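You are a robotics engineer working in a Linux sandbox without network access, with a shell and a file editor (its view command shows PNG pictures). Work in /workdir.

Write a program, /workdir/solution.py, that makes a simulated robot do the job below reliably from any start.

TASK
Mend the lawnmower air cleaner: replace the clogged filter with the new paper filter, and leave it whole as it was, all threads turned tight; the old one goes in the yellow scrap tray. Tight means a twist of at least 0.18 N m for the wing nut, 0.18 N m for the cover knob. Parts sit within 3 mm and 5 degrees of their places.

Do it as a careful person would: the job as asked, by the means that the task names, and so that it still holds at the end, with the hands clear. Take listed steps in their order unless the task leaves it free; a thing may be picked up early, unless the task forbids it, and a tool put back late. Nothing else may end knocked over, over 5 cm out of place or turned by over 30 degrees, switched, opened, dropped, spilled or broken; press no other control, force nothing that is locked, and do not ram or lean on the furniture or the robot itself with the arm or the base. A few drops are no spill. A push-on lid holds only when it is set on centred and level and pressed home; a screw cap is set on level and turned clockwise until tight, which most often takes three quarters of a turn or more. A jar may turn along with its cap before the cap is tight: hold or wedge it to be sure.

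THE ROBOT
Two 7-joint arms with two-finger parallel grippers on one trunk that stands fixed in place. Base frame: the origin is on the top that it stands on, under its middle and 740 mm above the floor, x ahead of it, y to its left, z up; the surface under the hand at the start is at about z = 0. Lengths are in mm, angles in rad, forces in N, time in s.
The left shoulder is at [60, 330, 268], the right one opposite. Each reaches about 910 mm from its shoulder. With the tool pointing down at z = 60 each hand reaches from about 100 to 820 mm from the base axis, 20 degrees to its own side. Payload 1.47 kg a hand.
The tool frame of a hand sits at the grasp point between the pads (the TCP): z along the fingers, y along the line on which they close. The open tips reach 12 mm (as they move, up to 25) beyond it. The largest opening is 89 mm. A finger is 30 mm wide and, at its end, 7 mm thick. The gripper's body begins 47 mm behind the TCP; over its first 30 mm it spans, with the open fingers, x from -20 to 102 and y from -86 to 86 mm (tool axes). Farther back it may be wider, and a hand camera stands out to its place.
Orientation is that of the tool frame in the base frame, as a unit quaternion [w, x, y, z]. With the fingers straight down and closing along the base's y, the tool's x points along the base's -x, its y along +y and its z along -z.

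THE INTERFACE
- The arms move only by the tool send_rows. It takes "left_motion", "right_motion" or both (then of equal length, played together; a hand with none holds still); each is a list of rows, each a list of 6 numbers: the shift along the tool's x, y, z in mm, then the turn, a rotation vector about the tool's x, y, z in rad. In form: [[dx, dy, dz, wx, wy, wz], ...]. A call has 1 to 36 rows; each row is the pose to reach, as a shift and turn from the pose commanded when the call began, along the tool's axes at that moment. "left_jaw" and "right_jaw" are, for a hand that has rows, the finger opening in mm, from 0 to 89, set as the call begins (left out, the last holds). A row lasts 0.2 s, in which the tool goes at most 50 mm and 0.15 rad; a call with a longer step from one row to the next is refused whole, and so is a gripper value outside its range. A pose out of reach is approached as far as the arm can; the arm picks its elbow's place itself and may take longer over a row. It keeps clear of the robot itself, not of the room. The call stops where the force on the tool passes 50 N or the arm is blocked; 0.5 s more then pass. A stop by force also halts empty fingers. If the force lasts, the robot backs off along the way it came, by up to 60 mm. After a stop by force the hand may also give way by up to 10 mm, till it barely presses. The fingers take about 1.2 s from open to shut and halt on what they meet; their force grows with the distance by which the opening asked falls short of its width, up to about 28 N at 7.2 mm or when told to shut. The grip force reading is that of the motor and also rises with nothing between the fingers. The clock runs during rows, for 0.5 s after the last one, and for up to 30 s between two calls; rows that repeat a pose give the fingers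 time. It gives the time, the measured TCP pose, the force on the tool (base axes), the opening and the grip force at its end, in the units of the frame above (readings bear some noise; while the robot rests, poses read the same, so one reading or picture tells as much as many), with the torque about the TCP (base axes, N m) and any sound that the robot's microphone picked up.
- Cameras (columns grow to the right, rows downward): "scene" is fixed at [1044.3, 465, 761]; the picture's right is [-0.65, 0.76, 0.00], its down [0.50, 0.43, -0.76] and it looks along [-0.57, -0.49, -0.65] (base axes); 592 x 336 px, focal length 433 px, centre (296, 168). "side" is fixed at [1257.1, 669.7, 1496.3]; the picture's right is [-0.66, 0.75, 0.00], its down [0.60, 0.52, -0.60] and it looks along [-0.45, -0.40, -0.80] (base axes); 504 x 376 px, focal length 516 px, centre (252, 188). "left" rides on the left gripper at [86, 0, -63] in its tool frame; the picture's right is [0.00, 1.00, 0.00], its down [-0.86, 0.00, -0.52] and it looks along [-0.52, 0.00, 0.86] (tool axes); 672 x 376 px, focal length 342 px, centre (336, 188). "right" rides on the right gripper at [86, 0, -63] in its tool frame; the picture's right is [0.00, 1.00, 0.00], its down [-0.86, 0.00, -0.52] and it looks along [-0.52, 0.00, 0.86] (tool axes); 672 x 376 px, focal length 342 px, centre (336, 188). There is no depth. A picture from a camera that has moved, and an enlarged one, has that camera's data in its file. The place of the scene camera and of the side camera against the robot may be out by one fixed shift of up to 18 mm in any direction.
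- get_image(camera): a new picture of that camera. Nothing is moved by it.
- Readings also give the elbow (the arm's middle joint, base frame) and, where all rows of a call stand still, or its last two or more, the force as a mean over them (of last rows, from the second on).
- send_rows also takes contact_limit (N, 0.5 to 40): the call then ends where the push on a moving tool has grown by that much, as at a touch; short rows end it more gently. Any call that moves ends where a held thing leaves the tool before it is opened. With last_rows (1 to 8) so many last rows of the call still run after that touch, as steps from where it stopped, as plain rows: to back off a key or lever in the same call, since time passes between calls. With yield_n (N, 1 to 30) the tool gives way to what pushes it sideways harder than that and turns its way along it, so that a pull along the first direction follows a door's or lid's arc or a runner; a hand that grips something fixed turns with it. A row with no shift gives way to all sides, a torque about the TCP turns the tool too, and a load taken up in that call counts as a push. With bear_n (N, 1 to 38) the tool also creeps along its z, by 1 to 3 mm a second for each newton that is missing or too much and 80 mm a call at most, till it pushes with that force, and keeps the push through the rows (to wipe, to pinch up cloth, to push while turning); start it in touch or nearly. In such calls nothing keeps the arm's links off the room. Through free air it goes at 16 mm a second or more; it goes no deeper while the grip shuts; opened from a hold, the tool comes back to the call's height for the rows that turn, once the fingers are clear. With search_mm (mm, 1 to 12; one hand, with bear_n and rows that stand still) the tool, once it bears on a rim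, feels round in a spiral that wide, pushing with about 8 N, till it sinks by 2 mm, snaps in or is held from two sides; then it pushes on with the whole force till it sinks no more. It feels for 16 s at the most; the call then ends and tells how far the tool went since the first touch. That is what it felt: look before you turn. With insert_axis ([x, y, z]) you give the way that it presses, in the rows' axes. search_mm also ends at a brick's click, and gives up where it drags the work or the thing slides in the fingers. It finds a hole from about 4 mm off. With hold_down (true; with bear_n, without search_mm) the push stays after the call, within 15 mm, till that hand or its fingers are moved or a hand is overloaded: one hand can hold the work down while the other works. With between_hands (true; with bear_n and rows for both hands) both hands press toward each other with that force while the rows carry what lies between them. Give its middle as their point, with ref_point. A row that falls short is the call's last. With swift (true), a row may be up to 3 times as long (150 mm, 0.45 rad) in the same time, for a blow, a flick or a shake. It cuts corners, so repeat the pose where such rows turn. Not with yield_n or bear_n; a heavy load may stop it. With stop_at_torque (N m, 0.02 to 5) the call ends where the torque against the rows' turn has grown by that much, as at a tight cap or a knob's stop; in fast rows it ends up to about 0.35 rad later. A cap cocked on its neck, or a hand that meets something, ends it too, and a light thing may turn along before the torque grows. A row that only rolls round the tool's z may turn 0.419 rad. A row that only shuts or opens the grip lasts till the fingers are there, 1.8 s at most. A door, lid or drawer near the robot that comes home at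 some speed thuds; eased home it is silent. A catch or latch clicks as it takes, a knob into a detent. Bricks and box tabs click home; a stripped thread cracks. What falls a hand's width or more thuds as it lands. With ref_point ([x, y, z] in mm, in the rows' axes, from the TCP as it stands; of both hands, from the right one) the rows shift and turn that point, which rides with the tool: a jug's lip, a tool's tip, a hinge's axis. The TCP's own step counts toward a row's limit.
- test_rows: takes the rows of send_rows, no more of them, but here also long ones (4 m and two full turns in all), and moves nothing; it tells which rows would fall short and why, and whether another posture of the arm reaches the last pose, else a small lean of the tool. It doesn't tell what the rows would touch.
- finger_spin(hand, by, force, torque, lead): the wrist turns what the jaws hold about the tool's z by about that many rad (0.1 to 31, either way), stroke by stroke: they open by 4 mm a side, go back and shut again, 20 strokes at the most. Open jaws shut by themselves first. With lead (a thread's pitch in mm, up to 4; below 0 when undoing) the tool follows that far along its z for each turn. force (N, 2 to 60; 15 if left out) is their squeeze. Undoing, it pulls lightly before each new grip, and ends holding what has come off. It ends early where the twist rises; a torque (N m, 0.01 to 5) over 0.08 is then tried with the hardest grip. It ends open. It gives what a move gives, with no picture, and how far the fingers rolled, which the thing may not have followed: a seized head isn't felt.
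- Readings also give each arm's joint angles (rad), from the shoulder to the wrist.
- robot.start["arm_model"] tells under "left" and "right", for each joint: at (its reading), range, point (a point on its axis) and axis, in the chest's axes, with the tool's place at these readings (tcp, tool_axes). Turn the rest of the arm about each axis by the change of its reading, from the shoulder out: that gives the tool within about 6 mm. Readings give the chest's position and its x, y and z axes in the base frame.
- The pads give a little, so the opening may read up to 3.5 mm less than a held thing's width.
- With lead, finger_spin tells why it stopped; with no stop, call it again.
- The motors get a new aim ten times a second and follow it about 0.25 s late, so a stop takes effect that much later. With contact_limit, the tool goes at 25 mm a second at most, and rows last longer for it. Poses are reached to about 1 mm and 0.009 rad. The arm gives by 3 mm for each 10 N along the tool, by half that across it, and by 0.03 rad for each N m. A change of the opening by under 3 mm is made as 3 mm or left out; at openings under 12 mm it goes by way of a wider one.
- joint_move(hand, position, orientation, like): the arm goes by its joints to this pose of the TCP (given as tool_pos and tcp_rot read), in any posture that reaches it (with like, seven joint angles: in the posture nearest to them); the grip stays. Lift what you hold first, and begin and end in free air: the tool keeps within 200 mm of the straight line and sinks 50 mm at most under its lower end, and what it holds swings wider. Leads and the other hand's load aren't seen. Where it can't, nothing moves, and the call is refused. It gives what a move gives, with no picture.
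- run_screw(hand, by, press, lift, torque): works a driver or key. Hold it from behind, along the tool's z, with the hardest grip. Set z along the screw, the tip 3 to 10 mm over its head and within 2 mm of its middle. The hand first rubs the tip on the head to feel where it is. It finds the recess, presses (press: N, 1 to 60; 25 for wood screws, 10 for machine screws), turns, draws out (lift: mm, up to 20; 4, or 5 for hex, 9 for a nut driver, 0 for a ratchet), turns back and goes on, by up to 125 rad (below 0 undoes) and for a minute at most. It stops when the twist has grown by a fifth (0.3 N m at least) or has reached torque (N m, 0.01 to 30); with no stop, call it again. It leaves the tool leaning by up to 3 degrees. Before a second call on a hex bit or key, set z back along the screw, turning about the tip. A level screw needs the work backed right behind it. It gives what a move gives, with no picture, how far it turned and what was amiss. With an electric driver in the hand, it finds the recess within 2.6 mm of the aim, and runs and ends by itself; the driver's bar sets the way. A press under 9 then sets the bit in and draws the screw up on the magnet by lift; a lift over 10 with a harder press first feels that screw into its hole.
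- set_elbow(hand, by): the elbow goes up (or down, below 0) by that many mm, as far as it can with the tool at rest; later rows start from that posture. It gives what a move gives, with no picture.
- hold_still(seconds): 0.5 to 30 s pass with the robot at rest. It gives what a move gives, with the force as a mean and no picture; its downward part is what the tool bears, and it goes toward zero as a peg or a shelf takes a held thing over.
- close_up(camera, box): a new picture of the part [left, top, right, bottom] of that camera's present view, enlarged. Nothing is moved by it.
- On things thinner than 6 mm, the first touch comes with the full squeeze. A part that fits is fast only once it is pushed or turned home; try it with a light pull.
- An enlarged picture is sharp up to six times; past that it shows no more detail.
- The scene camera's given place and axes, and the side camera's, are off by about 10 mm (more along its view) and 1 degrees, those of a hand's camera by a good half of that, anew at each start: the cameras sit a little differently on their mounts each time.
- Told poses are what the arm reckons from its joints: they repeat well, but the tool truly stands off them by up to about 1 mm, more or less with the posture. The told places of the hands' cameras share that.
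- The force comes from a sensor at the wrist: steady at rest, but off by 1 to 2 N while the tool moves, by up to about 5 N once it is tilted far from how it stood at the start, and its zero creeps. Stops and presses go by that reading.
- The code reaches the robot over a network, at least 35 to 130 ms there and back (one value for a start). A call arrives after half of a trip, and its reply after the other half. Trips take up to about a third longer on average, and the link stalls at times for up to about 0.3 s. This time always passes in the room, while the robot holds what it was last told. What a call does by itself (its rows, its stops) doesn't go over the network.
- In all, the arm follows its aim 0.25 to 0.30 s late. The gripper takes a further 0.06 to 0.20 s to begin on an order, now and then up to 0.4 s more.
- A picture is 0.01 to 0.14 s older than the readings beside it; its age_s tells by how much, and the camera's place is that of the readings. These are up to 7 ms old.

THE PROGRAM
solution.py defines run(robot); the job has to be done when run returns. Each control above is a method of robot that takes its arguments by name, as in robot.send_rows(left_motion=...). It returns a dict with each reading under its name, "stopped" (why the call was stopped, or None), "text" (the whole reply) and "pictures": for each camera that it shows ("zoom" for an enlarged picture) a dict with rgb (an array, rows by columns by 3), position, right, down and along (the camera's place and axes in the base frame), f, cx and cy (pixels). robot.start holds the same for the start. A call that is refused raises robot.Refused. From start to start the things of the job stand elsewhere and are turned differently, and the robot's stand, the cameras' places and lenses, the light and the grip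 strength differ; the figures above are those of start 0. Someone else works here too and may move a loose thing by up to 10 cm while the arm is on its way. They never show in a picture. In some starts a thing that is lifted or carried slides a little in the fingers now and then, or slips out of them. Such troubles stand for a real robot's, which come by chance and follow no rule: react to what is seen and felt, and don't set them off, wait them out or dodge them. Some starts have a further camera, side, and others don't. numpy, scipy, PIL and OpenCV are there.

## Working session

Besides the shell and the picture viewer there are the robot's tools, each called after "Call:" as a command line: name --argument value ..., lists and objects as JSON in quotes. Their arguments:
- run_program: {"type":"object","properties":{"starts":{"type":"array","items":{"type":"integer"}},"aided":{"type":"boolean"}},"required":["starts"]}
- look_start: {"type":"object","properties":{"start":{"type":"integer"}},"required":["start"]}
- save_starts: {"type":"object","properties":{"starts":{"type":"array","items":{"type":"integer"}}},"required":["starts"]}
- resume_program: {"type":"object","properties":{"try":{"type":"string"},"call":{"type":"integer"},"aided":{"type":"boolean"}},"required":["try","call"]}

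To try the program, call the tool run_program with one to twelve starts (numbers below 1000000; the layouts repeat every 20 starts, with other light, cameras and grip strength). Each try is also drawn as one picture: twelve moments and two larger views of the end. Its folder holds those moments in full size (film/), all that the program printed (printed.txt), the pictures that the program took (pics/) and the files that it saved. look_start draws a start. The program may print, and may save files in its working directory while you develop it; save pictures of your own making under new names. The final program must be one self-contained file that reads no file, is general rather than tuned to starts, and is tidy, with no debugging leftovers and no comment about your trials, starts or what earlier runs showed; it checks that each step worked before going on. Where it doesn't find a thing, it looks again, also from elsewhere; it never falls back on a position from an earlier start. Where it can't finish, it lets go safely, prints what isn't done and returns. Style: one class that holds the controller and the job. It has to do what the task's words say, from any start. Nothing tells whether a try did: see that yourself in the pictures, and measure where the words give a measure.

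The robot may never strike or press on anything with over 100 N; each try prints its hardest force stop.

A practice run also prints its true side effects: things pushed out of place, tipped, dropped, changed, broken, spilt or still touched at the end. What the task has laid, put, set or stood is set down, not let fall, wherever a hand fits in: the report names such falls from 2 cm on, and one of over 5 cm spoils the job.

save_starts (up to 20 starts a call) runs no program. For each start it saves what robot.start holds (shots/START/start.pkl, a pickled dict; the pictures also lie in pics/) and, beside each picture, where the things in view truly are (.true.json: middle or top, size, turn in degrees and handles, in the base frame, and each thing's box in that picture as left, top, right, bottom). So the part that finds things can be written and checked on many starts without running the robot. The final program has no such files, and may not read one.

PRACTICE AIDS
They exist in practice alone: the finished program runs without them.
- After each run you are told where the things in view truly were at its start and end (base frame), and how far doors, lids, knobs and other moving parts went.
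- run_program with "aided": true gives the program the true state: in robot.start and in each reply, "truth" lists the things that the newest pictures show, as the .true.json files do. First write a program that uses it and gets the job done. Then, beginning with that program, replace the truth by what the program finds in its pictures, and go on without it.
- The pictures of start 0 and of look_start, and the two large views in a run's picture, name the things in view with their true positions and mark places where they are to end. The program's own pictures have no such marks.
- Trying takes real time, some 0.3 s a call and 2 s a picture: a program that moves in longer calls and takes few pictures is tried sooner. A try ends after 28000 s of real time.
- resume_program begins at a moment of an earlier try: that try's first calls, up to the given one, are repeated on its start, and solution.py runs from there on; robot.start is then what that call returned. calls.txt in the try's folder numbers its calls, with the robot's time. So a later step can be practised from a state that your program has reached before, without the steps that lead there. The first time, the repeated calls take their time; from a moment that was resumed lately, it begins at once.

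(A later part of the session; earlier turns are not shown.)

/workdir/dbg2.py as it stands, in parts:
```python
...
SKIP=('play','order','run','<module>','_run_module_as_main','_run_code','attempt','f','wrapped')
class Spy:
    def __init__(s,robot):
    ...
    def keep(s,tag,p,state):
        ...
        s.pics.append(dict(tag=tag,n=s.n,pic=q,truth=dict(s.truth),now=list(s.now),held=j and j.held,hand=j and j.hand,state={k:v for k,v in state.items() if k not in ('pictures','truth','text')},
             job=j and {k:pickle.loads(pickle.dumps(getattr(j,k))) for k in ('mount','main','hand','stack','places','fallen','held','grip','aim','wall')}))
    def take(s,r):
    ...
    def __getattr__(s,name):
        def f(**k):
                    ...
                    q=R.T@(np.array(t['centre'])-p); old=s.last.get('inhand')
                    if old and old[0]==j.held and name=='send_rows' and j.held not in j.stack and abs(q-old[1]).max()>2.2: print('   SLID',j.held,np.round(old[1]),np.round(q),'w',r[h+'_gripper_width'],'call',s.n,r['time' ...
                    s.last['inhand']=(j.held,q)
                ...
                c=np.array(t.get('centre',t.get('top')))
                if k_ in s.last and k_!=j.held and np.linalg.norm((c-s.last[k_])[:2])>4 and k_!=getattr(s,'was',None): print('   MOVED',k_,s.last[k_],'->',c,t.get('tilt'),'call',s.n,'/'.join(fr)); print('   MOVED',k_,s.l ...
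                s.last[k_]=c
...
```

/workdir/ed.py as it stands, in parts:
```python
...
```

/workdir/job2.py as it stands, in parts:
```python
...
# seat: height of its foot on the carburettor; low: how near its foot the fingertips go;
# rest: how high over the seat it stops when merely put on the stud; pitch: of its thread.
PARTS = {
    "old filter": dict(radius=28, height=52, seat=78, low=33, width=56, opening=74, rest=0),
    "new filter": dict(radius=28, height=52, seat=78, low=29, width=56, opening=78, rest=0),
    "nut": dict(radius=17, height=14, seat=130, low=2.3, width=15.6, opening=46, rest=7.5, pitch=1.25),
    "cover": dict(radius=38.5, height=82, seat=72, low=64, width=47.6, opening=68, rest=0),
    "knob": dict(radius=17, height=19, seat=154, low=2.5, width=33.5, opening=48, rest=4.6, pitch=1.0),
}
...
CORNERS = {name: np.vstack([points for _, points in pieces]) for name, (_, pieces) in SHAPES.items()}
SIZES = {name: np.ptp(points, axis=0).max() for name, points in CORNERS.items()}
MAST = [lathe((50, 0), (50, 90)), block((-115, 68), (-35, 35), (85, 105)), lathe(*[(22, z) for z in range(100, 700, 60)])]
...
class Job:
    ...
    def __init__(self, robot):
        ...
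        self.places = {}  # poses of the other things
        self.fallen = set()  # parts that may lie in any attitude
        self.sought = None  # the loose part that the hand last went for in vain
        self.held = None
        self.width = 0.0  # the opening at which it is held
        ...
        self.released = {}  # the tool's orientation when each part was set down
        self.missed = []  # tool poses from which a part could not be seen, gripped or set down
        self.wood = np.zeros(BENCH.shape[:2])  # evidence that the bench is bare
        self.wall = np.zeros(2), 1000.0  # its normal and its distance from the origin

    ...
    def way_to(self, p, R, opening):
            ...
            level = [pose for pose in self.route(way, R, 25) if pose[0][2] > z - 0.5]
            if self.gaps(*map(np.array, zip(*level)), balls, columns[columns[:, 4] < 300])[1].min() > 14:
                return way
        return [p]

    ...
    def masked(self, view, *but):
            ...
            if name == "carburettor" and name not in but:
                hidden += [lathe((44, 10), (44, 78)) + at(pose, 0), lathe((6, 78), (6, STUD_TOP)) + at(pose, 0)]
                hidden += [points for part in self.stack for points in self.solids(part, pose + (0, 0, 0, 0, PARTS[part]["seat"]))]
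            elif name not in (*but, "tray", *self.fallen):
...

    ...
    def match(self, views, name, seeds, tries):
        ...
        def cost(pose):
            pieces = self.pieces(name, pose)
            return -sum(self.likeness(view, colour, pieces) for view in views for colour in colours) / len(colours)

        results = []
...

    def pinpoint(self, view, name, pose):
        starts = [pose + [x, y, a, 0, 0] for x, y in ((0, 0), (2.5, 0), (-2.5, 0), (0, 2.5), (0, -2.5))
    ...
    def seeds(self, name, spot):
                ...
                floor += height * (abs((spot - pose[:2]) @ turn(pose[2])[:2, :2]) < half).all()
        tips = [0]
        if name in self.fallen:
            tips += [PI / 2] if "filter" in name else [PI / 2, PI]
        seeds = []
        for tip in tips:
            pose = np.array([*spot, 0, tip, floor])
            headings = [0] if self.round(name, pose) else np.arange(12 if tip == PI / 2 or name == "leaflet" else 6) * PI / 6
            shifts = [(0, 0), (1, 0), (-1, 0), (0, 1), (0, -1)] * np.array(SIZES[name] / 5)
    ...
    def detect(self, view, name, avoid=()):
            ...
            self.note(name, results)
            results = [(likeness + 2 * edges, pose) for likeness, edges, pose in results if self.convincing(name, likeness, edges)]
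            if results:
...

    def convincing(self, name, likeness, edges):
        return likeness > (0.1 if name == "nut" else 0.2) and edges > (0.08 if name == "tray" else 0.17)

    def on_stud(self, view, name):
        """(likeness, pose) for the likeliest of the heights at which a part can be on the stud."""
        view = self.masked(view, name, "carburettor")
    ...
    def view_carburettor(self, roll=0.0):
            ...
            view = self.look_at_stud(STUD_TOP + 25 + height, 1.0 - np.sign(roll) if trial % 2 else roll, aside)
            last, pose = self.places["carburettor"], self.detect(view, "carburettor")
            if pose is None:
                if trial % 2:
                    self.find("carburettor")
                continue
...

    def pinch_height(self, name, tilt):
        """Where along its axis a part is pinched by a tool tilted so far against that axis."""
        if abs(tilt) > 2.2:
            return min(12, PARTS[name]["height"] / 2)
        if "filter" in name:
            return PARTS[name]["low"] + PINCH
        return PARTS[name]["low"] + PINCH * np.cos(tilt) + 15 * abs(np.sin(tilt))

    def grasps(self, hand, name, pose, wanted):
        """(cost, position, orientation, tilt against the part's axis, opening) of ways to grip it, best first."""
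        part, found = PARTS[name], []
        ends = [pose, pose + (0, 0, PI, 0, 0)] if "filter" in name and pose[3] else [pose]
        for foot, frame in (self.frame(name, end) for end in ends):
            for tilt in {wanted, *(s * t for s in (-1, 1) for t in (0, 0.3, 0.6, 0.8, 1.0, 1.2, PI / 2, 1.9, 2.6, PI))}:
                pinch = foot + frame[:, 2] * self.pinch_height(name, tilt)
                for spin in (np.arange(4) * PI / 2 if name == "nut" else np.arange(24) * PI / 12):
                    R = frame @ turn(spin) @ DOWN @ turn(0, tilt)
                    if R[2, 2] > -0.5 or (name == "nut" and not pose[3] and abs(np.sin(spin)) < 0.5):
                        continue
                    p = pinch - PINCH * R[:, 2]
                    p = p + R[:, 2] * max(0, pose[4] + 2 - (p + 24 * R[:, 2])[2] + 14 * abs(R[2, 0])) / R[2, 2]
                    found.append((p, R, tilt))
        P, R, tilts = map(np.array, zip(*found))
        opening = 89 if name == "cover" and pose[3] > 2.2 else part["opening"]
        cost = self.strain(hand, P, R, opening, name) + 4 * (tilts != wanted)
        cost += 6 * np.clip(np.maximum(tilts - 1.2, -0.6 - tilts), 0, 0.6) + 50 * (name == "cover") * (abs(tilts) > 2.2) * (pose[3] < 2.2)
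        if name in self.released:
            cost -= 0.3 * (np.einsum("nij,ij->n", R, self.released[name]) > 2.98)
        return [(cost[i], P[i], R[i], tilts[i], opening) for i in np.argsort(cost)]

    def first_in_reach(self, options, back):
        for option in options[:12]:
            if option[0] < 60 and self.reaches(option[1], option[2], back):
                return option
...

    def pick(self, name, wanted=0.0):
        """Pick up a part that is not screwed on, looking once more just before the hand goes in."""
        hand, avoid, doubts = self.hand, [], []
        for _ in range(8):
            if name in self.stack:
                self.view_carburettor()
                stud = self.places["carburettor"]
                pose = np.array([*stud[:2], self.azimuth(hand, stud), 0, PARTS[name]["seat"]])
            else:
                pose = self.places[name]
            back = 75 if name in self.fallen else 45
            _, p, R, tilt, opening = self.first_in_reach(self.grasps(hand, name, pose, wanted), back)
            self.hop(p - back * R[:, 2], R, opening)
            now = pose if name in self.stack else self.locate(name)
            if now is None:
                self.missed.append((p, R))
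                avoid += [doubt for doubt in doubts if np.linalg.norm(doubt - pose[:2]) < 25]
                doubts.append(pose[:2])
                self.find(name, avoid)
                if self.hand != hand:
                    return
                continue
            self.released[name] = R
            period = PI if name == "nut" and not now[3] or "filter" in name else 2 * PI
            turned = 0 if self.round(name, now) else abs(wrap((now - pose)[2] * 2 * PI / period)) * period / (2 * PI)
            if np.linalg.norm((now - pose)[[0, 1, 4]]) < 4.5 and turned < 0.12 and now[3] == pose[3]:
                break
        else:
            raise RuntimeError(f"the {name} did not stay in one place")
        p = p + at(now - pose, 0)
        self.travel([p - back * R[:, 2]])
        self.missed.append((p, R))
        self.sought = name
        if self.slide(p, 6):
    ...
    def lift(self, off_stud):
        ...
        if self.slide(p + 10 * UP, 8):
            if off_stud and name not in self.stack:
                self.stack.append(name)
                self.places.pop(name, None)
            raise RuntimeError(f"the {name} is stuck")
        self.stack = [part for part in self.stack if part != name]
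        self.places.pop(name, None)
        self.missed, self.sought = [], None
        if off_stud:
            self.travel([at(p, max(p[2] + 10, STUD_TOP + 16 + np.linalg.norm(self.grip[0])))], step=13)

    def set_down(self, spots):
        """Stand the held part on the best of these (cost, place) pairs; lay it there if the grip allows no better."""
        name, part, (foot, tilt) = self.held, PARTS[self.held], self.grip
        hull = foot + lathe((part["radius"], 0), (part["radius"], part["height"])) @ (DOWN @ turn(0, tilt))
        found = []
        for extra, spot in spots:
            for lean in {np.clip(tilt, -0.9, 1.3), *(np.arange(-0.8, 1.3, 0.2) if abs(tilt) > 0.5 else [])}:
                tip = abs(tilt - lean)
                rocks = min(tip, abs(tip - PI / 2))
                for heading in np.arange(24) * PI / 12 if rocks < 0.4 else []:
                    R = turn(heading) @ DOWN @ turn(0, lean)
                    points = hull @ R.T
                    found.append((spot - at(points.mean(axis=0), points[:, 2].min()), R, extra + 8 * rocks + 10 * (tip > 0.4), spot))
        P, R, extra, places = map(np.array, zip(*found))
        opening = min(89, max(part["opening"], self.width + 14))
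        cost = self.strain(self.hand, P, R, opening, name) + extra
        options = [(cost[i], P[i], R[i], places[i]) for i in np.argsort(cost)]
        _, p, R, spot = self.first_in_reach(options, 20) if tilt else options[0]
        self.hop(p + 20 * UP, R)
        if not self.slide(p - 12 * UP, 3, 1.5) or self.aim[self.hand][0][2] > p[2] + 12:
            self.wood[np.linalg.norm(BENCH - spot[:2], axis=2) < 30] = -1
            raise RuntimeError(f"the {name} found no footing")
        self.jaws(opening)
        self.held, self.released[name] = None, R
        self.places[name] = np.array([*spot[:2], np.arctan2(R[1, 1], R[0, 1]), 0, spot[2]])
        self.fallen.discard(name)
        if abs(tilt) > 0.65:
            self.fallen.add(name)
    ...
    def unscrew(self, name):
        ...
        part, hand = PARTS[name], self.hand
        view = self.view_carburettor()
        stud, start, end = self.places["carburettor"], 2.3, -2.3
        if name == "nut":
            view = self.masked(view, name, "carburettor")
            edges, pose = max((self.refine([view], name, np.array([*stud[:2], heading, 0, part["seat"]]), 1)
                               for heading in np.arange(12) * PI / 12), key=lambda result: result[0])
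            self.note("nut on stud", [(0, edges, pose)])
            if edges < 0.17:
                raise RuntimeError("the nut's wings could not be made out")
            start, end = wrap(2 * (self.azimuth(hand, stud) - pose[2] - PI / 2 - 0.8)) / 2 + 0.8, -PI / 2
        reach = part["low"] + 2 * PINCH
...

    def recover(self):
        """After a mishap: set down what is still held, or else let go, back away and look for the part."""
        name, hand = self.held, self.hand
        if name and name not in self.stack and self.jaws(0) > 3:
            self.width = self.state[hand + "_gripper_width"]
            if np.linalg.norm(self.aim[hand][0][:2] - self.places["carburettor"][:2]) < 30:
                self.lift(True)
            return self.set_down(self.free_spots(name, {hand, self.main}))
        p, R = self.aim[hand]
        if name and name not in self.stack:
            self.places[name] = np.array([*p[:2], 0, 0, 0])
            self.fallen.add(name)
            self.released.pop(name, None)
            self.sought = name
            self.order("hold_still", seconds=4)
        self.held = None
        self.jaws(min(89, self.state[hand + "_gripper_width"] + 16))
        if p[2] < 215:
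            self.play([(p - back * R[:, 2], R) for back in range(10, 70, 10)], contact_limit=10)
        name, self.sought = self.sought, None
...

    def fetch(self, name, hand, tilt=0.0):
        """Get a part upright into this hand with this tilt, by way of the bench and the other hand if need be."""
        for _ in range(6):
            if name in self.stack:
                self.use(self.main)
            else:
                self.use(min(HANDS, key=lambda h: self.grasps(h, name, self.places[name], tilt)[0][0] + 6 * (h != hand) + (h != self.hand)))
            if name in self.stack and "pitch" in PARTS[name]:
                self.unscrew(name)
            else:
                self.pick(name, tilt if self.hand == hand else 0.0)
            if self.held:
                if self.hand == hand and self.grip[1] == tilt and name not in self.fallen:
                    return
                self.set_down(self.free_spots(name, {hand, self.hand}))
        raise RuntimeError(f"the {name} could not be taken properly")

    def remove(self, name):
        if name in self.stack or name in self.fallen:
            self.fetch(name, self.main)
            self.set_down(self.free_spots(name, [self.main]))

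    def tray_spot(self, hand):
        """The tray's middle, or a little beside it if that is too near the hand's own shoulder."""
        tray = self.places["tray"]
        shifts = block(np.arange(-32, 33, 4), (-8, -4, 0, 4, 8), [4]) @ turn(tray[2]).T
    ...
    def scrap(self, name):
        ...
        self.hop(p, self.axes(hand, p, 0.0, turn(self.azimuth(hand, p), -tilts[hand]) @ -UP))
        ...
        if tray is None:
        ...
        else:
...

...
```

View /workdir/v.png

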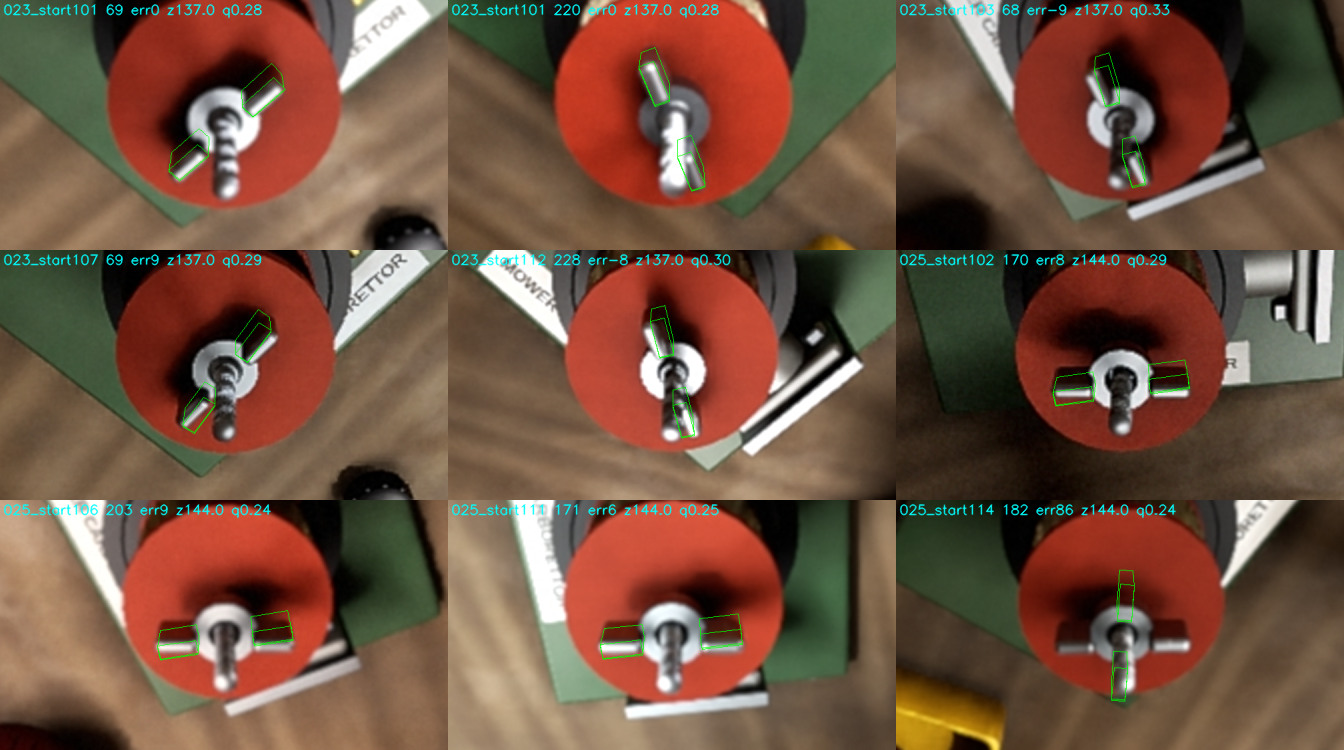

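```bash
cd /workdir && cp job2.py job2_c.py && cat > p3.py <<'EOF'
from ed import Ed
import re
e=Ed()
e.rep('''# rest: how high over the seat it stops when merely put on the stud; pitch: of its thread.
''','''# rest: how high over the seat it stops when merely put on the stud; pitch: of its thread;
# tips: how far its axis can be from upright once it has fallen over.
''')
e.rep('opening=74, rest=0)','opening=74, rest=0, tips=[PI / 2])')
e.rep('opening=78, rest=0)','opening=78, rest=0, tips=[PI / 2])')
e.rep('rest=7.5, pitch=1.25)','rest=7.5, pitch=1.25, tips=[PI / 2, 2.29, PI])')
e.rep('opening=68, rest=0)','opening=68, rest=0, tips=[PI / 2, PI])')
e.rep('rest=4.6, pitch=1.0)','rest=4.6, pitch=1.0, tips=[PI / 2, PI])')
e.rep('''SIZES = {name''','''CORNERS["nut"] = np.vstack([CORNERS["nut"], block((-2, 2), (-17, 17), [14])])
SIZES = {name''')
e.rep('''        self.fallen = set()  # parts that may lie in any attitude
        self.sought = None  # the loose part that the hand last went for in vain
''','''        self.unsure = set()  # parts that may have fallen or been pushed, and need a good look
''')
e.t=e.t.replace('self.fallen','self.unsure')
e.rep('''            if self.gaps(*map(np.array, zip(*level)), balls, columns[columns[:, 4] < 300])[1].min() > 14:
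''','''            centres, gap = self.gaps(*map(np.array, zip(*level)), balls, columns[columns[:, 4] < 300])
            if np.minimum(gap, centres[..., 2] - balls[:, 3]).min() > 14:
''')
e.rep('''                hidden += [lathe((44, 10), (44, 78)) + at(pose, 0), lathe((6, 78), (6, STUD_TOP)) + at(pose, 0)]
''','''                body = [lathe((44, 60), (44, 78)), lathe((6, 78), (6, STUD_TOP)), block((-80, 80), (-24, 24), (12, 66))]
                hidden += [points @ turn(pose[2]).T + at(pose, 0) for points in body]
''')
e.rep('''            return -sum(self.likeness(view, colour, pieces) for view in views for colour in colours) / len(colours)
''','''            return -sum(self.likeness(view, colour, pieces) for view in views for colour in colours) / len(colours)
''')
e.meth('pinpoint','''
    def pinpoint(self, views, name, pose):
        starts = [pose + [x, y, a, 0, 0] for x, y in ((0, 0), (2.5, 0), (-2.5, 0), (0, 2.5), (0, -2.5))
                  for a in ((-0.3, 0, 0.3) if name == "nut" else [0])]
        return max((self.refine(views, name, start) for start in starts), key=lambda result: result[0])
''')
e.rep('''        tips = [0]
        if name in self.unsure:
            tips += [PI / 2] if "filter" in name else [PI / 2, PI]
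        seeds = []
        for tip in tips:
''','''        seeds = []
        for tip in [0] + PARTS[name]["tips"] if name in self.unsure else [self.places[name][3] if name in self.places else 0]:
''')
e.rep('''np.arange(12 if tip == PI / 2 or name == "leaflet" else 6) * PI / 6''','''np.arange(12 if 0 < tip < PI or name == "leaflet" else 6) * PI / 6''')
e.meth('detect','''
    def detect(self, views, name, avoid=()):
        """The pose of a thing in these views, or None: first where it was last seen, then anywhere."""
        views = [self.masked(view, name) for view in views]
        spots = [spot for spot in self.blobs(views, name) if all(np.linalg.norm(spot - wrong) > 25 for wrong in avoid)]
        rounds = [[seeds for spot in spots[:8 // len(views) + 1] for seeds in self.seeds(name, spot)]]
        if name in self.places and name not in self.unsure:
            shifts = block((-0.1, 0, 0.1), (-0.1, 0, 0.1), [0]) * SIZES[name]
            headings = np.arange(6) * PI / 6 if name == "nut" and not self.places[name][3] else [0]
            rounds.insert(0, [[self.places[name] + [x, y, a, 0, 0] for x, y, _ in shifts for a in headings]])
        for groups in rounds:
            matches = sorted((found for seeds in groups for found in self.match(views, name, seeds, 2)), key=lambda found: -found[0])
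            results = [(likeness / len(views), *self.pinpoint(views, name, pose)) for likeness, pose in matches[:8 if name in self.unsure else 4]]
            self.note(name, results)
            results = [(likeness + 2 * edges, pose) for likeness, edges, pose in results if self.convincing(name, likeness, edges)]
            if results:
                return max(results, key=lambda result: result[0])[1]
        return None
''')
e.meth('convincing','''
    def convincing(self, name, likeness, edges):
        least = {"nut": (0.1, 0.22), "tray": (0.2, 0.08)}.get(name, (0.2, 0.17))
        return likeness > least[0] and edges > least[1]
''')
e.meth('on_stud','''
    def on_stud(self, name):
        """Look whether a part is on the stud: its pose there, or None."""
        views = [self.view_carburettor(roll) for roll in ((-0.8, 0.8) if name == "nut" else [0.0])]
        views = [self.masked(view, name, "carburettor") for view in views]
        seat = np.array([*self.places["carburettor"][:2], 0, 0, PARTS[name]["seat"]])
        if name == "nut":
            found = [self.refine(views, name, seat + (0, 0, heading, 0, height), 1)
                     for heading in np.arange(12) * PI / 12 for height in (0, 7)]
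        else:
            poses = [seat + (0, 0, 0, 0, height) for height in range(0, 45, 4)]
            found = [(self.likeness(views[0], SHAPES[name][0], self.pieces(name, pose)), pose) for pose in poses]
        score, pose = max(found, key=lambda result: result[0])
        self.note(name, [(-1, score, pose)])
        return pose if score > 0.21 else None
''')
e.meth('find','''
    def find(self, name, near, avoid=()):
        """Look for a thing from one place after another."""
        for hand, p, R in self.vantages(near, [self.hand] + [OTHER[self.hand]] * (not self.held)):
            self.use(hand)
            self.hop(p, R, None if self.held else 89)
            if self.locate(name, avoid) is not None:
                return self.places[name]
        raise RuntimeError(f"the {name} is nowhere to be seen")

    def locate(self, name, avoid=()):
        """Look for a thing from where the hand is, and note its pose."""
        pose = self.detect([self.look()], name, avoid)
        if pose is not None:
            self.places[name] = pose
        return pose

    def look_around(self, spot):
        """Views of a spot on the bench from three sides, as close as there is room."""
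        self.use(min(HANDS, key=lambda hand: abs(self.radius(hand, spot) - 420) + 200 * (hand != self.hand)))
        hand, views = self.hand, []
        P = at(spot, 0) + block(np.arange(-240, 241, 40), np.arange(-240, 241, 40), (120, 160, 200, 250))
        for roll in np.array([1.7, 0, -1.7]) * np.copysign(1, self.roll(hand, *self.aim[hand])):
            R = np.array([self.axes(hand, p, roll) for p in P])
            cost = self.strain(hand, P, R, 89) + np.linalg.norm(P - at(spot, 0), axis=1) / 60 + np.linalg.norm((P - spot[[0, 1, 1]])[:, :2], axis=1) / 60
            self.hop(P[np.argmin(cost)], R[np.argmin(cost)], 89)
            views.append(self.look())
        return views

    def examine(self, name):
        """Find a part that may have fallen, on the stud or anywhere else, and tell how it lies."""
        near, avoid, pose = self.aim[self.hand][0], [], self.places.get(name)
        if pose is None:
            self.stack = [part for part in self.stack if part != name]
            pose = self.locate(name)
            self.places.pop(name, None)
            if pose is None or np.linalg.norm((pose - self.places["carburettor"])[:2]) < 130:
                self.use(self.main)
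                if self.on_stud(name) is not None:
                    self.stack.append(name)
                    return self.unsure.discard(name)
        for _ in range(6):
            rough = self.places[name] = self.find(name, near, avoid) if pose is None else pose
            views = self.look_around(rough)
            pose = self.detect(views, name, avoid)
            del self.places[name]
            if pose is None:
                avoid.append(rough[:2])
            elif np.linalg.norm((pose - rough)[:2]) < 40:
                self.places[name] = pose
                return self.unsure.discard(name)
        raise RuntimeError(f"the {name} could not be made out")
''')
e.rep('''np.linalg.norm(P - at(spot, 0), axis=1) / 60 + np.linalg.norm((P - spot[[0, 1, 1]])[:, :2], axis=1) / 60''','''(P[:, 2] + 2 * np.linalg.norm(P[:, :2] - spot[:2], axis=1)) / 100''')
e.rep('''self.detect(view, "carburettor")''','''self.detect([view], "carburettor")''')
e.rep('''self.find("carburettor")''','''self.find("carburettor", last)''')
# handling
e.meth('pinch_height','''
    def pinch_height(self, name, tilt):
        """Where along its axis a part is pinched by a tool tilted so far against that axis."""
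        part = PARTS[name]
        if name == "cover":
            return 14 if abs(tilt) > 2.1 else part["low"] + PINCH * np.cos(tilt) + 15 * abs(np.sin(tilt))
        return part["height"] / 2 if "pitch" in part else part["low"] + PINCH
''')
e.meth('grasps','''
    def grasps(self, hand, name, pose, wanted):
        """(cost, position, orientation, tilt against the part's axis, opening, foot) of ways to grip it, best first.

        A low part is taken with the corner of the fingertips that is nearest to the bench.
        """
        found, lying = [], 0 < pose[3] < PI
        spins = [0, PI] if lying else [PI / 2, -PI / 2] if name == "nut" else np.arange(24) * PI / 12
        for end in [pose] + [pose + (0, 0, PI, 0, 0)] * (lying and "filter" in name):
            foot, frame = self.frame(name, end)
            for spin in [*spins, *[0, PI] * (name == "nut" and pose[3] == PI)]:
                for lean in {wanted, -0.55, -0.3, 0, 0.3, 0.6, 0.95}:
                    R = turn(end[2] + spin) @ DOWN @ turn(0, lean)
                    tilt = -wrap(pose[3] * (1 if spin == PI else -1) - lean) if pose[3] else lean
                    pinch = foot + frame[:, 2] * self.pinch_height(name, tilt)
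                    depth = min(PINCH, (pinch[2] - pose[4] - 2.3 - 3 * abs(np.sin(lean))) / (abs(np.sin(lean)) + np.cos(lean)))
                    if not lying or abs(tilt) < pose[3] + 0.01:
                        found.append((pinch - R @ (np.sign(lean or tilt) * (depth - PINCH), 0, 2 * PINCH - depth), R, tilt, foot))
        P, R, tilts, feet = map(np.array, zip(*found))
        opening = 89 if name == "cover" and pose[3] == PI else PARTS[name]["opening"]
        cost = self.strain(hand, P, R, opening, name) + 4 * (tilts != wanted) + 5 * np.maximum(0, np.maximum(tilts - 1.05, -0.62 - tilts))
        if name in self.released:
            cost -= 0.3 * (np.einsum("nij,ij->n", R, self.released[name]) > 2.98)
        return [(cost[i], P[i], R[i], tilts[i], opening, feet[i]) for i in np.argsort(cost)]
''')
e.meth('shut','''
    def shut(self, name, foot, tilt=0.0):
        width, part = self.jaws(0), PARTS[name]
        if not (abs(width - part["width"]) < 3 or tilt and 10 < width < 2 * part["radius"] + 4):
            self.unsure.add(name)
            raise RuntimeError(f"the grip missed the {name}")
        p, R = self.tool(self.hand)
        self.held, self.grip, self.width = name, (R.T @ (foot - p) * (1, 0, 1), tilt), width
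''')
e.meth('pick','''
    def pick(self, name, wanted=0.0):
        """Pick up a part that is not screwed on, looking once more just before the hand goes in."""
        hand, on_stud = self.hand, name in self.stack
        for _ in range(6):
            pose = self.on_stud(name) if on_stud else self.places[name]
            if pose is None:
                return self.unsure.add(name)
            _, p, R, tilt, opening, foot = self.first_in_reach(self.grasps(hand, name, pose, wanted), 45)
            self.hop(p - 45 * R[:, 2], R, opening)
            self.released[name] = R
            now = pose if on_stud else self.locate(name)
            if now is None:
                self.missed.append((p, R))
                return self.unsure.add(name)
            period = PI if name == "nut" and not 0 < now[3] < PI or "filter" in name else 2 * PI
            turned = 0 if self.round(name, now) else abs(wrap((now - pose)[2] * 2 * PI / period)) * period / (2 * PI)
            if np.linalg.norm((now - pose)[[0, 1, 4]]) < 4.5 and turned < 0.12:
                break
        else:
            self.missed.append((p, R))
            self.unsure.add(name)
            raise RuntimeError(f"the {name} did not stay in one place")
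        p, foot = p + at(now - pose, 0), foot + at(now - pose, 0)
        self.travel([p - 45 * R[:, 2]])
        self.missed.append((p, R))
        if self.slide(p + 5 * R[:, 2] * (R[2, 2] > 0), 6, 3) and np.linalg.norm(self.aim[hand][0] - p) > 2:
            if not on_stud:
                self.unsure.add(name)
            raise RuntimeError(f"the fingers touched something on the way to the {name}")
        self.shut(name, foot, tilt)
        self.lift(on_stud)
''')
e.rep("p + 5 * R[:, 2] * (R[2, 2] > 0), 6, 3","p, 6, 3")
m=re.search(r'    def locate\(self, name\):.*?return pose\n\n',e.t,re.S); e.t=e.t[:m.start()]+e.t[m.end():]
e.rep('''            if off_stud and name not in self.stack:
                self.stack.append(name)
                self.places.pop(name, None)
''','')
e.rep('''        self.missed, self.sought = [], None
''','''        self.missed = []
''')
e.meth('set_down','''
    def set_down(self, spots):
        """Set the held part down on the best of these (cost, place) pairs, as near upright as the grip allows."""
        name, part, (foot, tilt) = self.held, PARTS[self.held], self.grip
        hull = foot + lathe((part["radius"], 0), (part["radius"], part["height"])) @ (DOWN @ turn(0, tilt))
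        fingertips = block((-15, 15), [0], [26 - 13 * (self.width / 89) ** 3])
        found = []
        for lean in {np.clip(tilt, -0.6, 1.3), *[-0.55, -0.4, 0, 0.6, 0.8, 0.95, 1.05, 1.2] * (abs(tilt) > 0.61)}:
            for R in (turn(heading) @ DOWN @ turn(0, lean) for heading in np.arange(24) * PI / 12):
                reach = at(R @ hull.mean(axis=0), (np.vstack([hull, fingertips]) @ R[2]).min())
                found += [(spot - reach, R, extra + 8 * abs(tilt - lean), spot) for extra, spot in spots]
        P, R, extra, places = map(np.array, zip(*found))
        opening = min(89, max(part["opening"], self.width + 14))
        cost = self.strain(self.hand, P, R, opening, name) + extra
        options = [(cost[i], P[i], R[i], places[i]) for i in np.argsort(cost)]
        _, p, R, spot = self.first_in_reach(options, 20) if tilt else options[0]
        self.hop(p + 20 * UP, R)
        if not self.slide(p - 14 * UP, 3, 1.5) or self.aim[self.hand][0][2] > p[2] + 12:
            self.wood[np.linalg.norm(BENCH - spot[:2], axis=2) < 30] = -1
            raise RuntimeError(f"the {name} found no footing")
        self.jaws(opening)
        self.held, self.released[name] = None, R
        self.places[name] = np.array([*spot[:2], np.arctan2(R[1, 1], R[0, 1]), 0, spot[2]])
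        self.travel([self.aim[self.hand][0] + 3 * UP - 75 * R[:, 2]], step=25)
        if abs(tilt) > 0.61 or self.locate(name) is None:
            self.unsure.add(name)
''')
e.rep('''        view = self.view_carburettor()
        stud, start, end = self.places["carburettor"], 2.3, -2.3
        if name == "nut":
            view = self.masked(view, name, "carburettor")
            edges, pose = max((self.refine([view], name, np.array([*stud[:2], heading, 0, part["seat"]]), 1)
                               for heading in np.arange(12) * PI / 12), key=lambda result: result[0])
            self.note("nut on stud", [(0, edges, pose)])
            if edges < 0.17:
                raise RuntimeError("the nut's wings could not be made out")
            start, end''','''        pose = self.on_stud(name)
        if pose is None:
            return self.unsure.add(name)
        stud, start, end = self.places["carburettor"], 2.3, -2.3
        if name == "nut":
            start, end''')
e.meth('recover','''
    def recover(self):
        """After a mishap: set down what is still held, or else let go and back away."""
        name, hand = self.held, self.hand
        if name and name not in self.stack:
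            self.unsure.add(name)
            self.width = self.jaws(0)
            if self.width > 10:
                if np.linalg.norm(self.aim[hand][0][:2] - self.places["carburettor"][:2]) < 30:
                    self.lift(True)
                return self.set_down(self.free_spots(name, {hand, self.main}))
            self.places.pop(name, None)
            self.order("hold_still", seconds=4)
        self.held = None
        self.jaws(max(46, min(89, self.state[hand + "_gripper_width"] + 16)))
        p, R = self.aim[hand]
        if p[2] < 215:
            self.play([(p - back * R[:, 2], R) for back in range(10, 70, 10)], contact_limit=10)
''')
e.meth('fetch','''
    def fetch(self, name, hand, tilt=0.0):
        """Get a part upright into this hand with this tilt, by way of the bench and the other hand if need be."""
        for _ in range(10):
            for part in sorted(self.unsure):
                self.examine(part)
            if name in self.stack:
                self.use(self.main)
            else:
                self.use(min(HANDS, key=lambda h: self.grasps(h, name, self.places[name], tilt)[0][0] + 6 * (h != hand) + (h != self.hand)))
            if name in self.stack and "pitch" in PARTS[name]:
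                self.unscrew(name)
            else:
                self.pick(name, tilt if self.hand == hand else 0.0)
            if self.held:
                if self.hand == hand and self.grip[1] == tilt:
                    return
                self.set_down(self.free_spots(name, {hand, self.hand}))
        raise RuntimeError(f"the {name} could not be taken properly")
''')
e.meth('remove','''
    def remove(self, name):
        if name in self.unsure:
            self.examine(name)
        if name in self.stack:
            self.fetch(name, self.main)
            self.set_down(self.free_spots(name, [self.main]))
''')
e.rep('''        tray = self.detect(self.look(), "tray")
        if tray is None:
            self.find("tray")
        else:
            self.places["tray"] = tray
''','''        if self.locate("tray") is None:
            self.find("tray", p)
''')
e.rep('''        tray, pose = self.places["tray"], self.places[name]
''','''        if name in self.unsure:
            self.examine(name)
        tray, pose = self.places["tray"], self.places[name]
''')
e.rep('''        if name in self.stack:
            self.remove(name)
        self.fetch(name, self.main)
        self.put_on_stud''','''        self.remove(name)
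        self.fetch(name, self.main)
        self.put_on_stud''')
e.rep('''            likeness, pose = self.on_stud(self.view_carburettor(), name)
            self.note("seat", [(likeness, 0, pose)])
            if likeness < 0.25 or pose[4] > part["seat"] + 4:
''','''            pose = self.on_stud(name)
            if pose is None or pose[4] > part["seat"] + 4:
''')
e.save()
EOF
python p3.py && python -c "import job2" && grep -n "sought\|fallen" job2.py; sed -i "s/'fallen'/'unsure'/" dbg2.py; grep -n "def on_stud" -B8 job2.py | head -20
```

```text
47:# tips: how far its axis can be from upright once it has fallen over.
99:        self.unsure = set()  # parts that may have fallen or been pushed, and need a good look
691:        """Find a part that may have fallen, on the stud or anywhere else, and tell how it lies."""
624-
625-    def note(self, *what):
626-        pass
627-
628-    def convincing(self, name, likeness, edges):
629-        least = {"nut": (0.1, 0.22), "tray": (0.2, 0.08)}.get(name, (0.2, 0.17))
630-        return likeness > least[0] and edges > least[1]
631-
632:    def on_stud(self, name):
```

```bash
cd /workdir && cat > har.py <<'EOF'


PLAN=[('knob',2),('cover',2),('nut',3),('new filter',1)]
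class Harness(Watched):
    def examine(s,name):
        Watched.examine(s,name); t=s.robot.truth[name]; p=s.places.get(name)
        if p is None: print(f" [stud {t['centre']}]",end=''); return
        d=np.linalg.norm(p[:2]-t['centre'][:2]); ok=abs(np.degrees(p[3])-t['tilt'])<15 and d<4
        print(f" {t['tilt']}"+('' if ok else f"(!est {np.degrees(p[3]):.0f} d{d:.0f} call {s.robot.n})")+('' if s.hand==s.main else 'o'),end='')
    def toss(s,name,rng):
        s.fetch(name,s.main); hand=s.hand; lean=rng.uniform(1.0,2.0); found=[]
        for c,spot in s.free_spots(name,[hand]):
            for h in np.arange(12)*PI/6:
                found.append((spot+(0,0,rng.uniform(120,190)),turn(h)@DOWN@turn(0,lean)))
        P,R=map(np.array,zip(*found)); cost=s.strain(hand,P,R,89)+rng.uniform(0,1,len(P))
        _,p,R=s.first_in_reach([(cost[i],P[i],R[i]) for i in np.argsort(cost)],0); s.missed=[]
        s.hop(p,R); s.held=None; s.jaws(80); s.order('hold_still',seconds=3)
        q=at(p-100*R[:,2],230); s.travel([at(p,230),q],s.axes(hand,q,0.0))
        s.unsure.add(name)
    def erect(s,name):
        s.fetch(name,s.main); s.look(); t=s.robot.truth[name]; p,R=s.tool(s.hand)
        print(' => tilt',t['tilt'],np.round(R.T@(t['centre']-p))[:2],'call',s.robot.n)
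    def run(s):
        rng=np.random.default_rng(int(abs(s.state['right_tool_pos'][0]*10)))
        s.attempt(s.survey)
        for name,n in PLAN:
            s.attempt(s.remove,name)
            for k in range(n):
                print(name,end=':')
                if s.held: s.attempt(s.park,name)
                s.attempt(s.toss,name,rng); s.attempt(s.erect,name)
            if s.held: s.attempt(s.park,name)
    def park(s,name):
        if s.held: s.set_down(s.free_spots(name,[s.main]))
Watched_=Watched
def run(robot):
    spy=Spy(robot); job=Harness(spy); spy.job=job; t0=time.process_time()
    try: job.run()
    except Exception as e:
        print('CRASH',spy.n,repr(e)[:200],[(x.name,x.lineno) for x in traceback.extract_tb(e.__traceback__)][-4:])
    print('main',job.main,'calls',spy.n,'sim',spy.t,'cpu',round(time.process_time()-t0))
    pickle.dump(spy.pics,open('pics.pkl','wb'))
EOF
python - <<'EOF'
s=open('/workdir/dbg2.py').read()
s=s.replace("print('   MOVED',k_,s.last[k_],'->',c,t.get('tilt'),'call',s.n,'/'.join(fr)); print(","QUIET or print('   MOVED',k_,s.last[k_],'->',c,t.get('tilt'),'call',s.n,'/'.join(fr)); print(")
s=s.replace("abs(q-old[1]).max()>2.2: print(","abs(q-old[1]).max()>2.2 and not QUIET: print(")
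s=s.replace("class Spy:","QUIET=False\nclass Spy:")
open('/workdir/dbg2.py','w').write(s)
EOF
echo "QUIET=True" >> har.py
cat > o_knobstud.py <<'EOF'
from o_wall import *
S={}
for r in sorted(glob.glob('runs/02[2356]_*')):
    run=r[5:]; d=ds.load(run); j=mk(int(run.split('start')[1]))
    for e in d:
        if 'view_carburettor' not in e['tag'] or not e['job'] or e['held']: continue
        st=e['job']['stack']; top=st[-1] if st else None
        name={'knob':'knob','cover':'knob'}.get(top)
        if not name: continue
        e['job'].pop('fallen',0); restore(j,e); v=j.masked(viewof(j,e),name,'carburettor'); seat=np.array([*j.places['carburettor'][:2],0,0,PARTS[name]['seat']])
        s=max((j.likeness(v,SHAPES[name][0],j.pieces(name,seat+(0,0,0,0,h))),h) for h in range(0,45,4))
        S.setdefault(top,[]).append((round(s[0],2),s[1]))
for k,v in S.items(): print(k,sorted(v))
EOF
python o_knobstud.py; cat job2.py dbg2.py har.py > solution.py
```

```text
knob [(0.27, 0), (0.28, 0), (0.28, 0), (0.3, 0), (0.31, 0), (0.32, 0), (0.33, 0), (0.33, 0), (0.33, 0), (0.35, 0), (0.36, 0), (0.36, 0), (0.37, 0), (0.38, 0), (0.38, 0), (0.38, 0), (0.38, 0), (0.38, 0), (0.39, 0), (0.39, 0), (0.4, 0), (0.41, 0), (0.42, 0), (0.43, 0), (0.43, 0), (0.44, 0), (0.44, 0), (0.47, 0), (0.47, 0), (0.47, 0), (0.48, 0), (0.48, 0), (0.49, 0), (0.5, 0), (0.51, 0), (0.52, 0), (0.52, 0)]
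cover [(0.0, 0), (0.0, 0), (0.0, 0), (0.0, 24), (0.0, 24), (0.0, 28), (0.0, 28), (0.0, 28), (0.0, 28), (0.0, 40), (0.01, 0), (0.01, 28), (0.01, 28), (0.01, 28), (0.01, 28), (0.01, 28), (0.01, 28), (0.01, 28), (0.01, 28), (0.01, 28), (0.01, 36), (0.01, 36), (0.02, 28), (0.02, 28), (0.02, 28), (0.02, 28), (0.02, 28), (0.02, 28), (0.02, 28), (0.02, 40), (0.02, 44), (0.03, 32), (0.03, 32), (0.03, 32), (0.03, 32), (0.04, 32), (0.04, 32), (0.04, 36)]
```

```bash
cd /workdir && python - <<'EOF'
from ed import Ed
e=Ed()
e.rep('return pose if score > 0.21 else None','return pose if score > {"knob": 0.12, "nut": 0.21}.get(name, 0.28) else None')
e.save()
EOF
cat job2.py dbg2.py har.py > solution.py
```

```text
(no output)
```

Call:
run_program --starts '[9,3]' --aided true

```text
start 9: the program ran to its end; ended at 155 s after 54 calls; force stops 0; side effects: none; picture: runs/027_start9/film.png
truly, at the start (base frame, mm): mower carburettor middle [248.0, -37.0, 84.0], turned -100.0 degrees; paper filter middle [359.0, -242.0, 26.0], turned 120.0 degrees; air filter cover middle [248.0, -37.0, 113.0], turned -100.0 degrees; cover knob middle [248.0, -37.0, 163.0], turned -100.0 degrees; yellow scrap tray top [358.0, 170.0, 4.0], turned -90.0 degrees; leaflet middle [555.0, -86.0, 133.0], turned -92.0 degrees; yellow scrap tray middle [358.0, 170.0, 18.0], turned -90.0 degrees
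truly, at the end (base frame, mm): mower carburettor middle [248.0, -37.0, 84.0], turned -100.0 degrees; paper filter middle [359.0, -242.0, 26.0], turned 120.0 degrees; air filter cover middle [248.0, -37.0, 113.0], turned -100.0 degrees; cover knob middle [380.0, -111.0, 10.0], turned 120.0 degrees; yellow scrap tray top [358.0, 170.0, 4.0], turned -90.0 degrees; leaflet middle [555.0, -86.0, 133.0], turned -92.0 degrees; yellow scrap tray middle [358.0, 170.0, 18.0], turned -90.0 degrees; pliers middle [48.0, 150.0, 8.0], turned -92.0 degrees
knob:CRASH 54 TypeError("can't multiply sequence by non-int of type 'numpy.bool'") [('toss', 1226), ('fetch', 1037), ('<lambda>', 1037), ('grasps', 829)]
main left calls 54 sim 154.6 cpu 9

start 3: the program ran to its end; ended at 153 s after 52 calls; force stops 0; side effects: none; picture: runs/027_start3/film.png
truly, at the start (base frame, mm): mower carburettor middle [427.0, 38.0, 84.0], turned -110.0 degrees; paper filter middle [487.0, -269.0, 26.0], turned -158.0 degrees; air filter cover middle [427.0, 38.0, 113.0], turned -110.0 degrees; cover knob middle [427.0, 38.0, 163.0], turned -110.0 degrees; yellow scrap tray top [458.0, 270.0, 4.0], turned -90.0 degrees; yellow scrap tray middle [458.0, 270.0, 18.0], turned -90.0 degrees; pliers middle [148.0, 250.0, 8.0], turned -92.0 degrees
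truly, at the end (base frame, mm): mower carburettor middle [427.0, 38.0, 84.0], turned -110.0 degrees; paper filter middle [487.0, -269.0, 26.0], turned -158.0 degrees; air filter cover middle [427.0, 38.0, 113.0], turned -110.0 degrees; cover knob middle [291.0, 110.0, 10.0], turned 107.0 degrees; yellow scrap tray top [458.0, 270.0, 4.0], turned -90.0 degrees; pliers middle [148.0, 250.0, 8.0], turned -92.0 degrees; yellow scrap tray middle [458.0, 270.0, 18.0], turned -90.0 degrees; leaflet middle [686.0, 178.0, 133.0], turned -95.0 degrees
knob:CRASH 52 TypeError("can't multiply sequence by non-int of type 'numpy.bool'") [('toss', 1226), ('fetch', 1037), ('<lambda>', 1037), ('grasps', 829)]
main right calls 52 sim 153.2 cpu 9
```

```bash
cd /workdir && python - <<'EOF'
from ed import Ed
e=Ed()
e.rep('''        found, lying = [], 0 < pose[3] < PI
        spins = [0, PI] if lying else [PI / 2, -PI / 2] if name == "nut" else np.arange(24) * PI / 12
        for end in [pose] + [pose + (0, 0, PI, 0, 0)] * (lying and "filter" in name):
            foot, frame = self.frame(name, end)
            for spin in [*spins, *[0, PI] * (name == "nut" and pose[3] == PI)]:
''','''        found, lying = [], 0 < pose[3] < PI
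        spins = [0, PI] if lying else [PI / 2, -PI / 2] if name == "nut" else np.arange(24) * PI / 12
        for end in [pose, pose + (0, 0, PI, 0, 0)] if lying and "filter" in name else [pose]:
            foot, frame = self.frame(name, end)
            for spin in spins + [0, PI] if name == "nut" and pose[3] == PI else spins:
''')
e.rep('''        for lean in {np.clip(tilt, -0.6, 1.3), *[-0.55, -0.4, 0, 0.6, 0.8, 0.95, 1.05, 1.2] * (abs(tilt) > 0.61)}:
''','''        for lean in {np.clip(tilt, -0.62, 1.3), -0.55, -0.4, 0, 0.6, 0.8, 0.95, 1.05, 1.2} if abs(tilt) > 0.61 else [tilt]:
''')
e.save()
EOF
cat > o_grasp.py <<'EOF'
from o_wall import *
d=ds.load('027_start3'); j=mk(3); e=d[-1]; restore(j,e); j.wood+=1; j.places.pop('knob',None)
j.first_in_reach=lambda o,b:(print('     place',[(round(c,1),round(float(np.arcsin(R[2,0])),2),np.round(p)) for c,p,R,_ in o[:1]]),1/0)
for name in ('nut','knob','cover','new filter'):
  for tip in [0]+PARTS[name]['tips']:
    for h in (0.3,3.0):
        pose=np.array([420,-150,h,tip,0.]); t0=time.time(); g=j.grasps('right',name,pose,0.0)
        c,p,R,tilt,op,foot=g[0]
        print(name,round(tip,2),h,[(round(c,1),round(float(np.arcsin(R[2,0])),2),round(float(t),2)) for c,p,R,t,_,_ in g[:3]],np.round(p-at(pose,0)))
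        if tilt:
            j.held=name; j.grip=(R.T@(foot-p)*(1,0,1),tilt); j.width=PARTS[name]['width']
            try: j.set_down(j.free_spots(name,['right']))
            except ZeroDivisionError: pass
            j.held=None
EOF
python o_grasp.py | sed 's/np.float64//g; s/array//g'
```

```text
nut 0 0.3 [((0.4), 0.0, 0.0), ((2.6), 0.0, 0.0), ((4.6), 0.3, 0.3)] [ 0.  0. 26.]
nut 0 3.0 [((0.3), 0.0, 0.0), ((1.7), 0.0, 0.0), ((4.6), 0.3, 0.3)] [ 0.  0. 26.]
nut 1.57 0.3 [((5.0), -0.55, 1.02), ((5.8), -0.3, 1.27), ((7.0), 0.0, 1.57)] [ 3.  1. 31.]
     place [((2.0), 0.95, ([279.,  91.,  27.]))]
nut 1.57 3.0 [((5.5), 0.95, -0.62), ((6.7), 0.6, -0.97), ((7.9), 0.3, -1.27)] [-12.   2.  28.]
     place [((1.2), -0.62, ([250.,  45.,  30.]))]
nut 2.29 0.3 [((8.5), -0.55, 1.74), ((9.4), -0.3, 1.99), ((10.6), 0.0, 2.29)] [ 3.  1. 31.]
     place [((7.8), 0.95, ([278.,  89.,  27.]))]
nut 2.29 3.0 [((9.1), 0.95, -1.34), ((10.3), 0.6, -1.69), ((11.5), 0.3, -1.99)] [-12.   2.  28.]
     place [((6.9), -0.62, ([248.,  46.,  30.]))]
nut 3.14 0.3 [((12.7), -0.55, 2.59), ((13.6), -0.3, 2.84), ((14.5), 0.6, -2.54)] [ 3.  1. 31.]
     place [((14.6), 0.95, ([278.,  90.,  27.]))]
nut 3.14 3.0 [((12.7), -0.55, 2.59), ((12.7), -0.55, 2.59), ((13.3), 0.95, -2.19)] [-0. -3. 31.]
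     place [((14.6), 0.95, ([278.,  90.,  27.]))]
knob 0 0.3 [((0.3), 0.0, 0.0), ((0.3), 0.0, 0.0), ((0.3), 0.0, 0.0)] [ 0.  0. 26.]
knob 0 3.0 [((0.3), 0.0, 0.0), ((0.3), 0.0, 0.0), ((0.3), 0.0, 0.0)] [ 0.  0. 26.]
knob 1.57 0.3 [((5.0), -0.55, 1.02), ((5.8), -0.3, 1.27), ((6.9), 0.0, 1.57)] [ 5.  2. 31.]
     place [((2.0), 0.95, ([286.,  97.,  27.]))]
knob 1.57 3.0 [((5.5), 0.95, -0.62), ((6.7), 0.6, -0.97), ((7.9), 0.3, -1.27)] [-10.   1.  28.]
     place [((1.2), -0.62, ([278., 110.,  29.]))]
knob 3.14 0.3 [((12.7), -0.55, 2.59), ((12.7), -0.55, 2.59), ((12.7), -0.55, 2.59)] [-1. -4. 31.]
     place [((14.6), 0.95, ([280.,  92.,  27.]))]
knob 3.14 3.0 [((12.7), -0.55, 2.59), ((12.7), -0.55, 2.59), ((12.7), -0.55, 2.59)] [-1. -4. 31.]
     place [((14.6), 0.95, ([280.,  92.,  27.]))]
cover 0 0.3 [((0.1), 0.0, 0.0), ((0.1), 0.0, 0.0), ((0.1), 0.0, 0.0)] [ 0.  0. 88.]
cover 0 3.0 [((0.1), 0.0, 0.0), ((0.1), 0.0, 0.0), ((0.1), 0.0, 0.0)] [ 0.  0. 88.]
cover 1.57 0.3 [((5.0), -0.55, 1.02), ((5.8), -0.3, 1.27), ((7.0), 0.0, 1.57)] [46. 14. 48.]
     place [((1.2), 1.02, ([260.,  80.,  89.]))]
cover 1.57 3.0 [((5.3), 0.95, -0.62), ((6.7), 0.6, -0.97), ((7.9), 0.3, -1.27)] [-51.   7.  45.]
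     place [((0.7), -0.62, ([253.,  90.,  92.]))]
cover 3.14 0.3 [((12.5), -0.55, 2.59), ((12.5), -0.55, 2.59), ((12.5), -0.55, 2.59)] [-6.  3. 78.]
     place [((13.7), 1.05, ([250.,  54.,  45.]))]
cover 3.14 3.0 [((12.5), -0.55, 2.59), ((12.5), -0.55, 2.59), ((12.5), -0.55, 2.59)] [-5.  4. 78.]
     place [((13.7), 1.05, ([250.,  54.,  45.]))]
new filter 0 0.3 [((0.2), 0.0, 0.0), ((0.2), 0.0, 0.0), ((0.2), 0.0, 0.0)] [ 0.  0. 53.]
new filter 0 3.0 [((0.2), 0.0, 0.0), ((0.2), 0.0, 0.0), ((0.2), 0.0, 0.0)] [ 0.  0. 53.]
new filter 1.57 0.3 [((5.0), -0.55, 1.02), ((5.8), -0.3, 1.27), ((6.6), 0.6, -0.97)] [20.  6. 38.]
     place [((1.4), 1.02, ([285., 121.,  47.]))]
new filter 1.57 3.0 [((4.9), -0.55, 1.02), ((5.4), 0.95, -0.62), ((5.7), -0.3, 1.27)] [21. -3. 38.]
     place [((1.4), 1.02, ([285., 121.,  47.]))]/workdir/job2.py:214: RuntimeWarning: overflow encountered in multiply
  bare = 10 * cv2.distanceTransform((self.wood > 0.2).astype(np.uint8), cv2.DIST_L2, 5).ravel()
```

```bash
cd /workdir && cat job2.py dbg2.py har.py > solution.py
```

```text
(no output)
```

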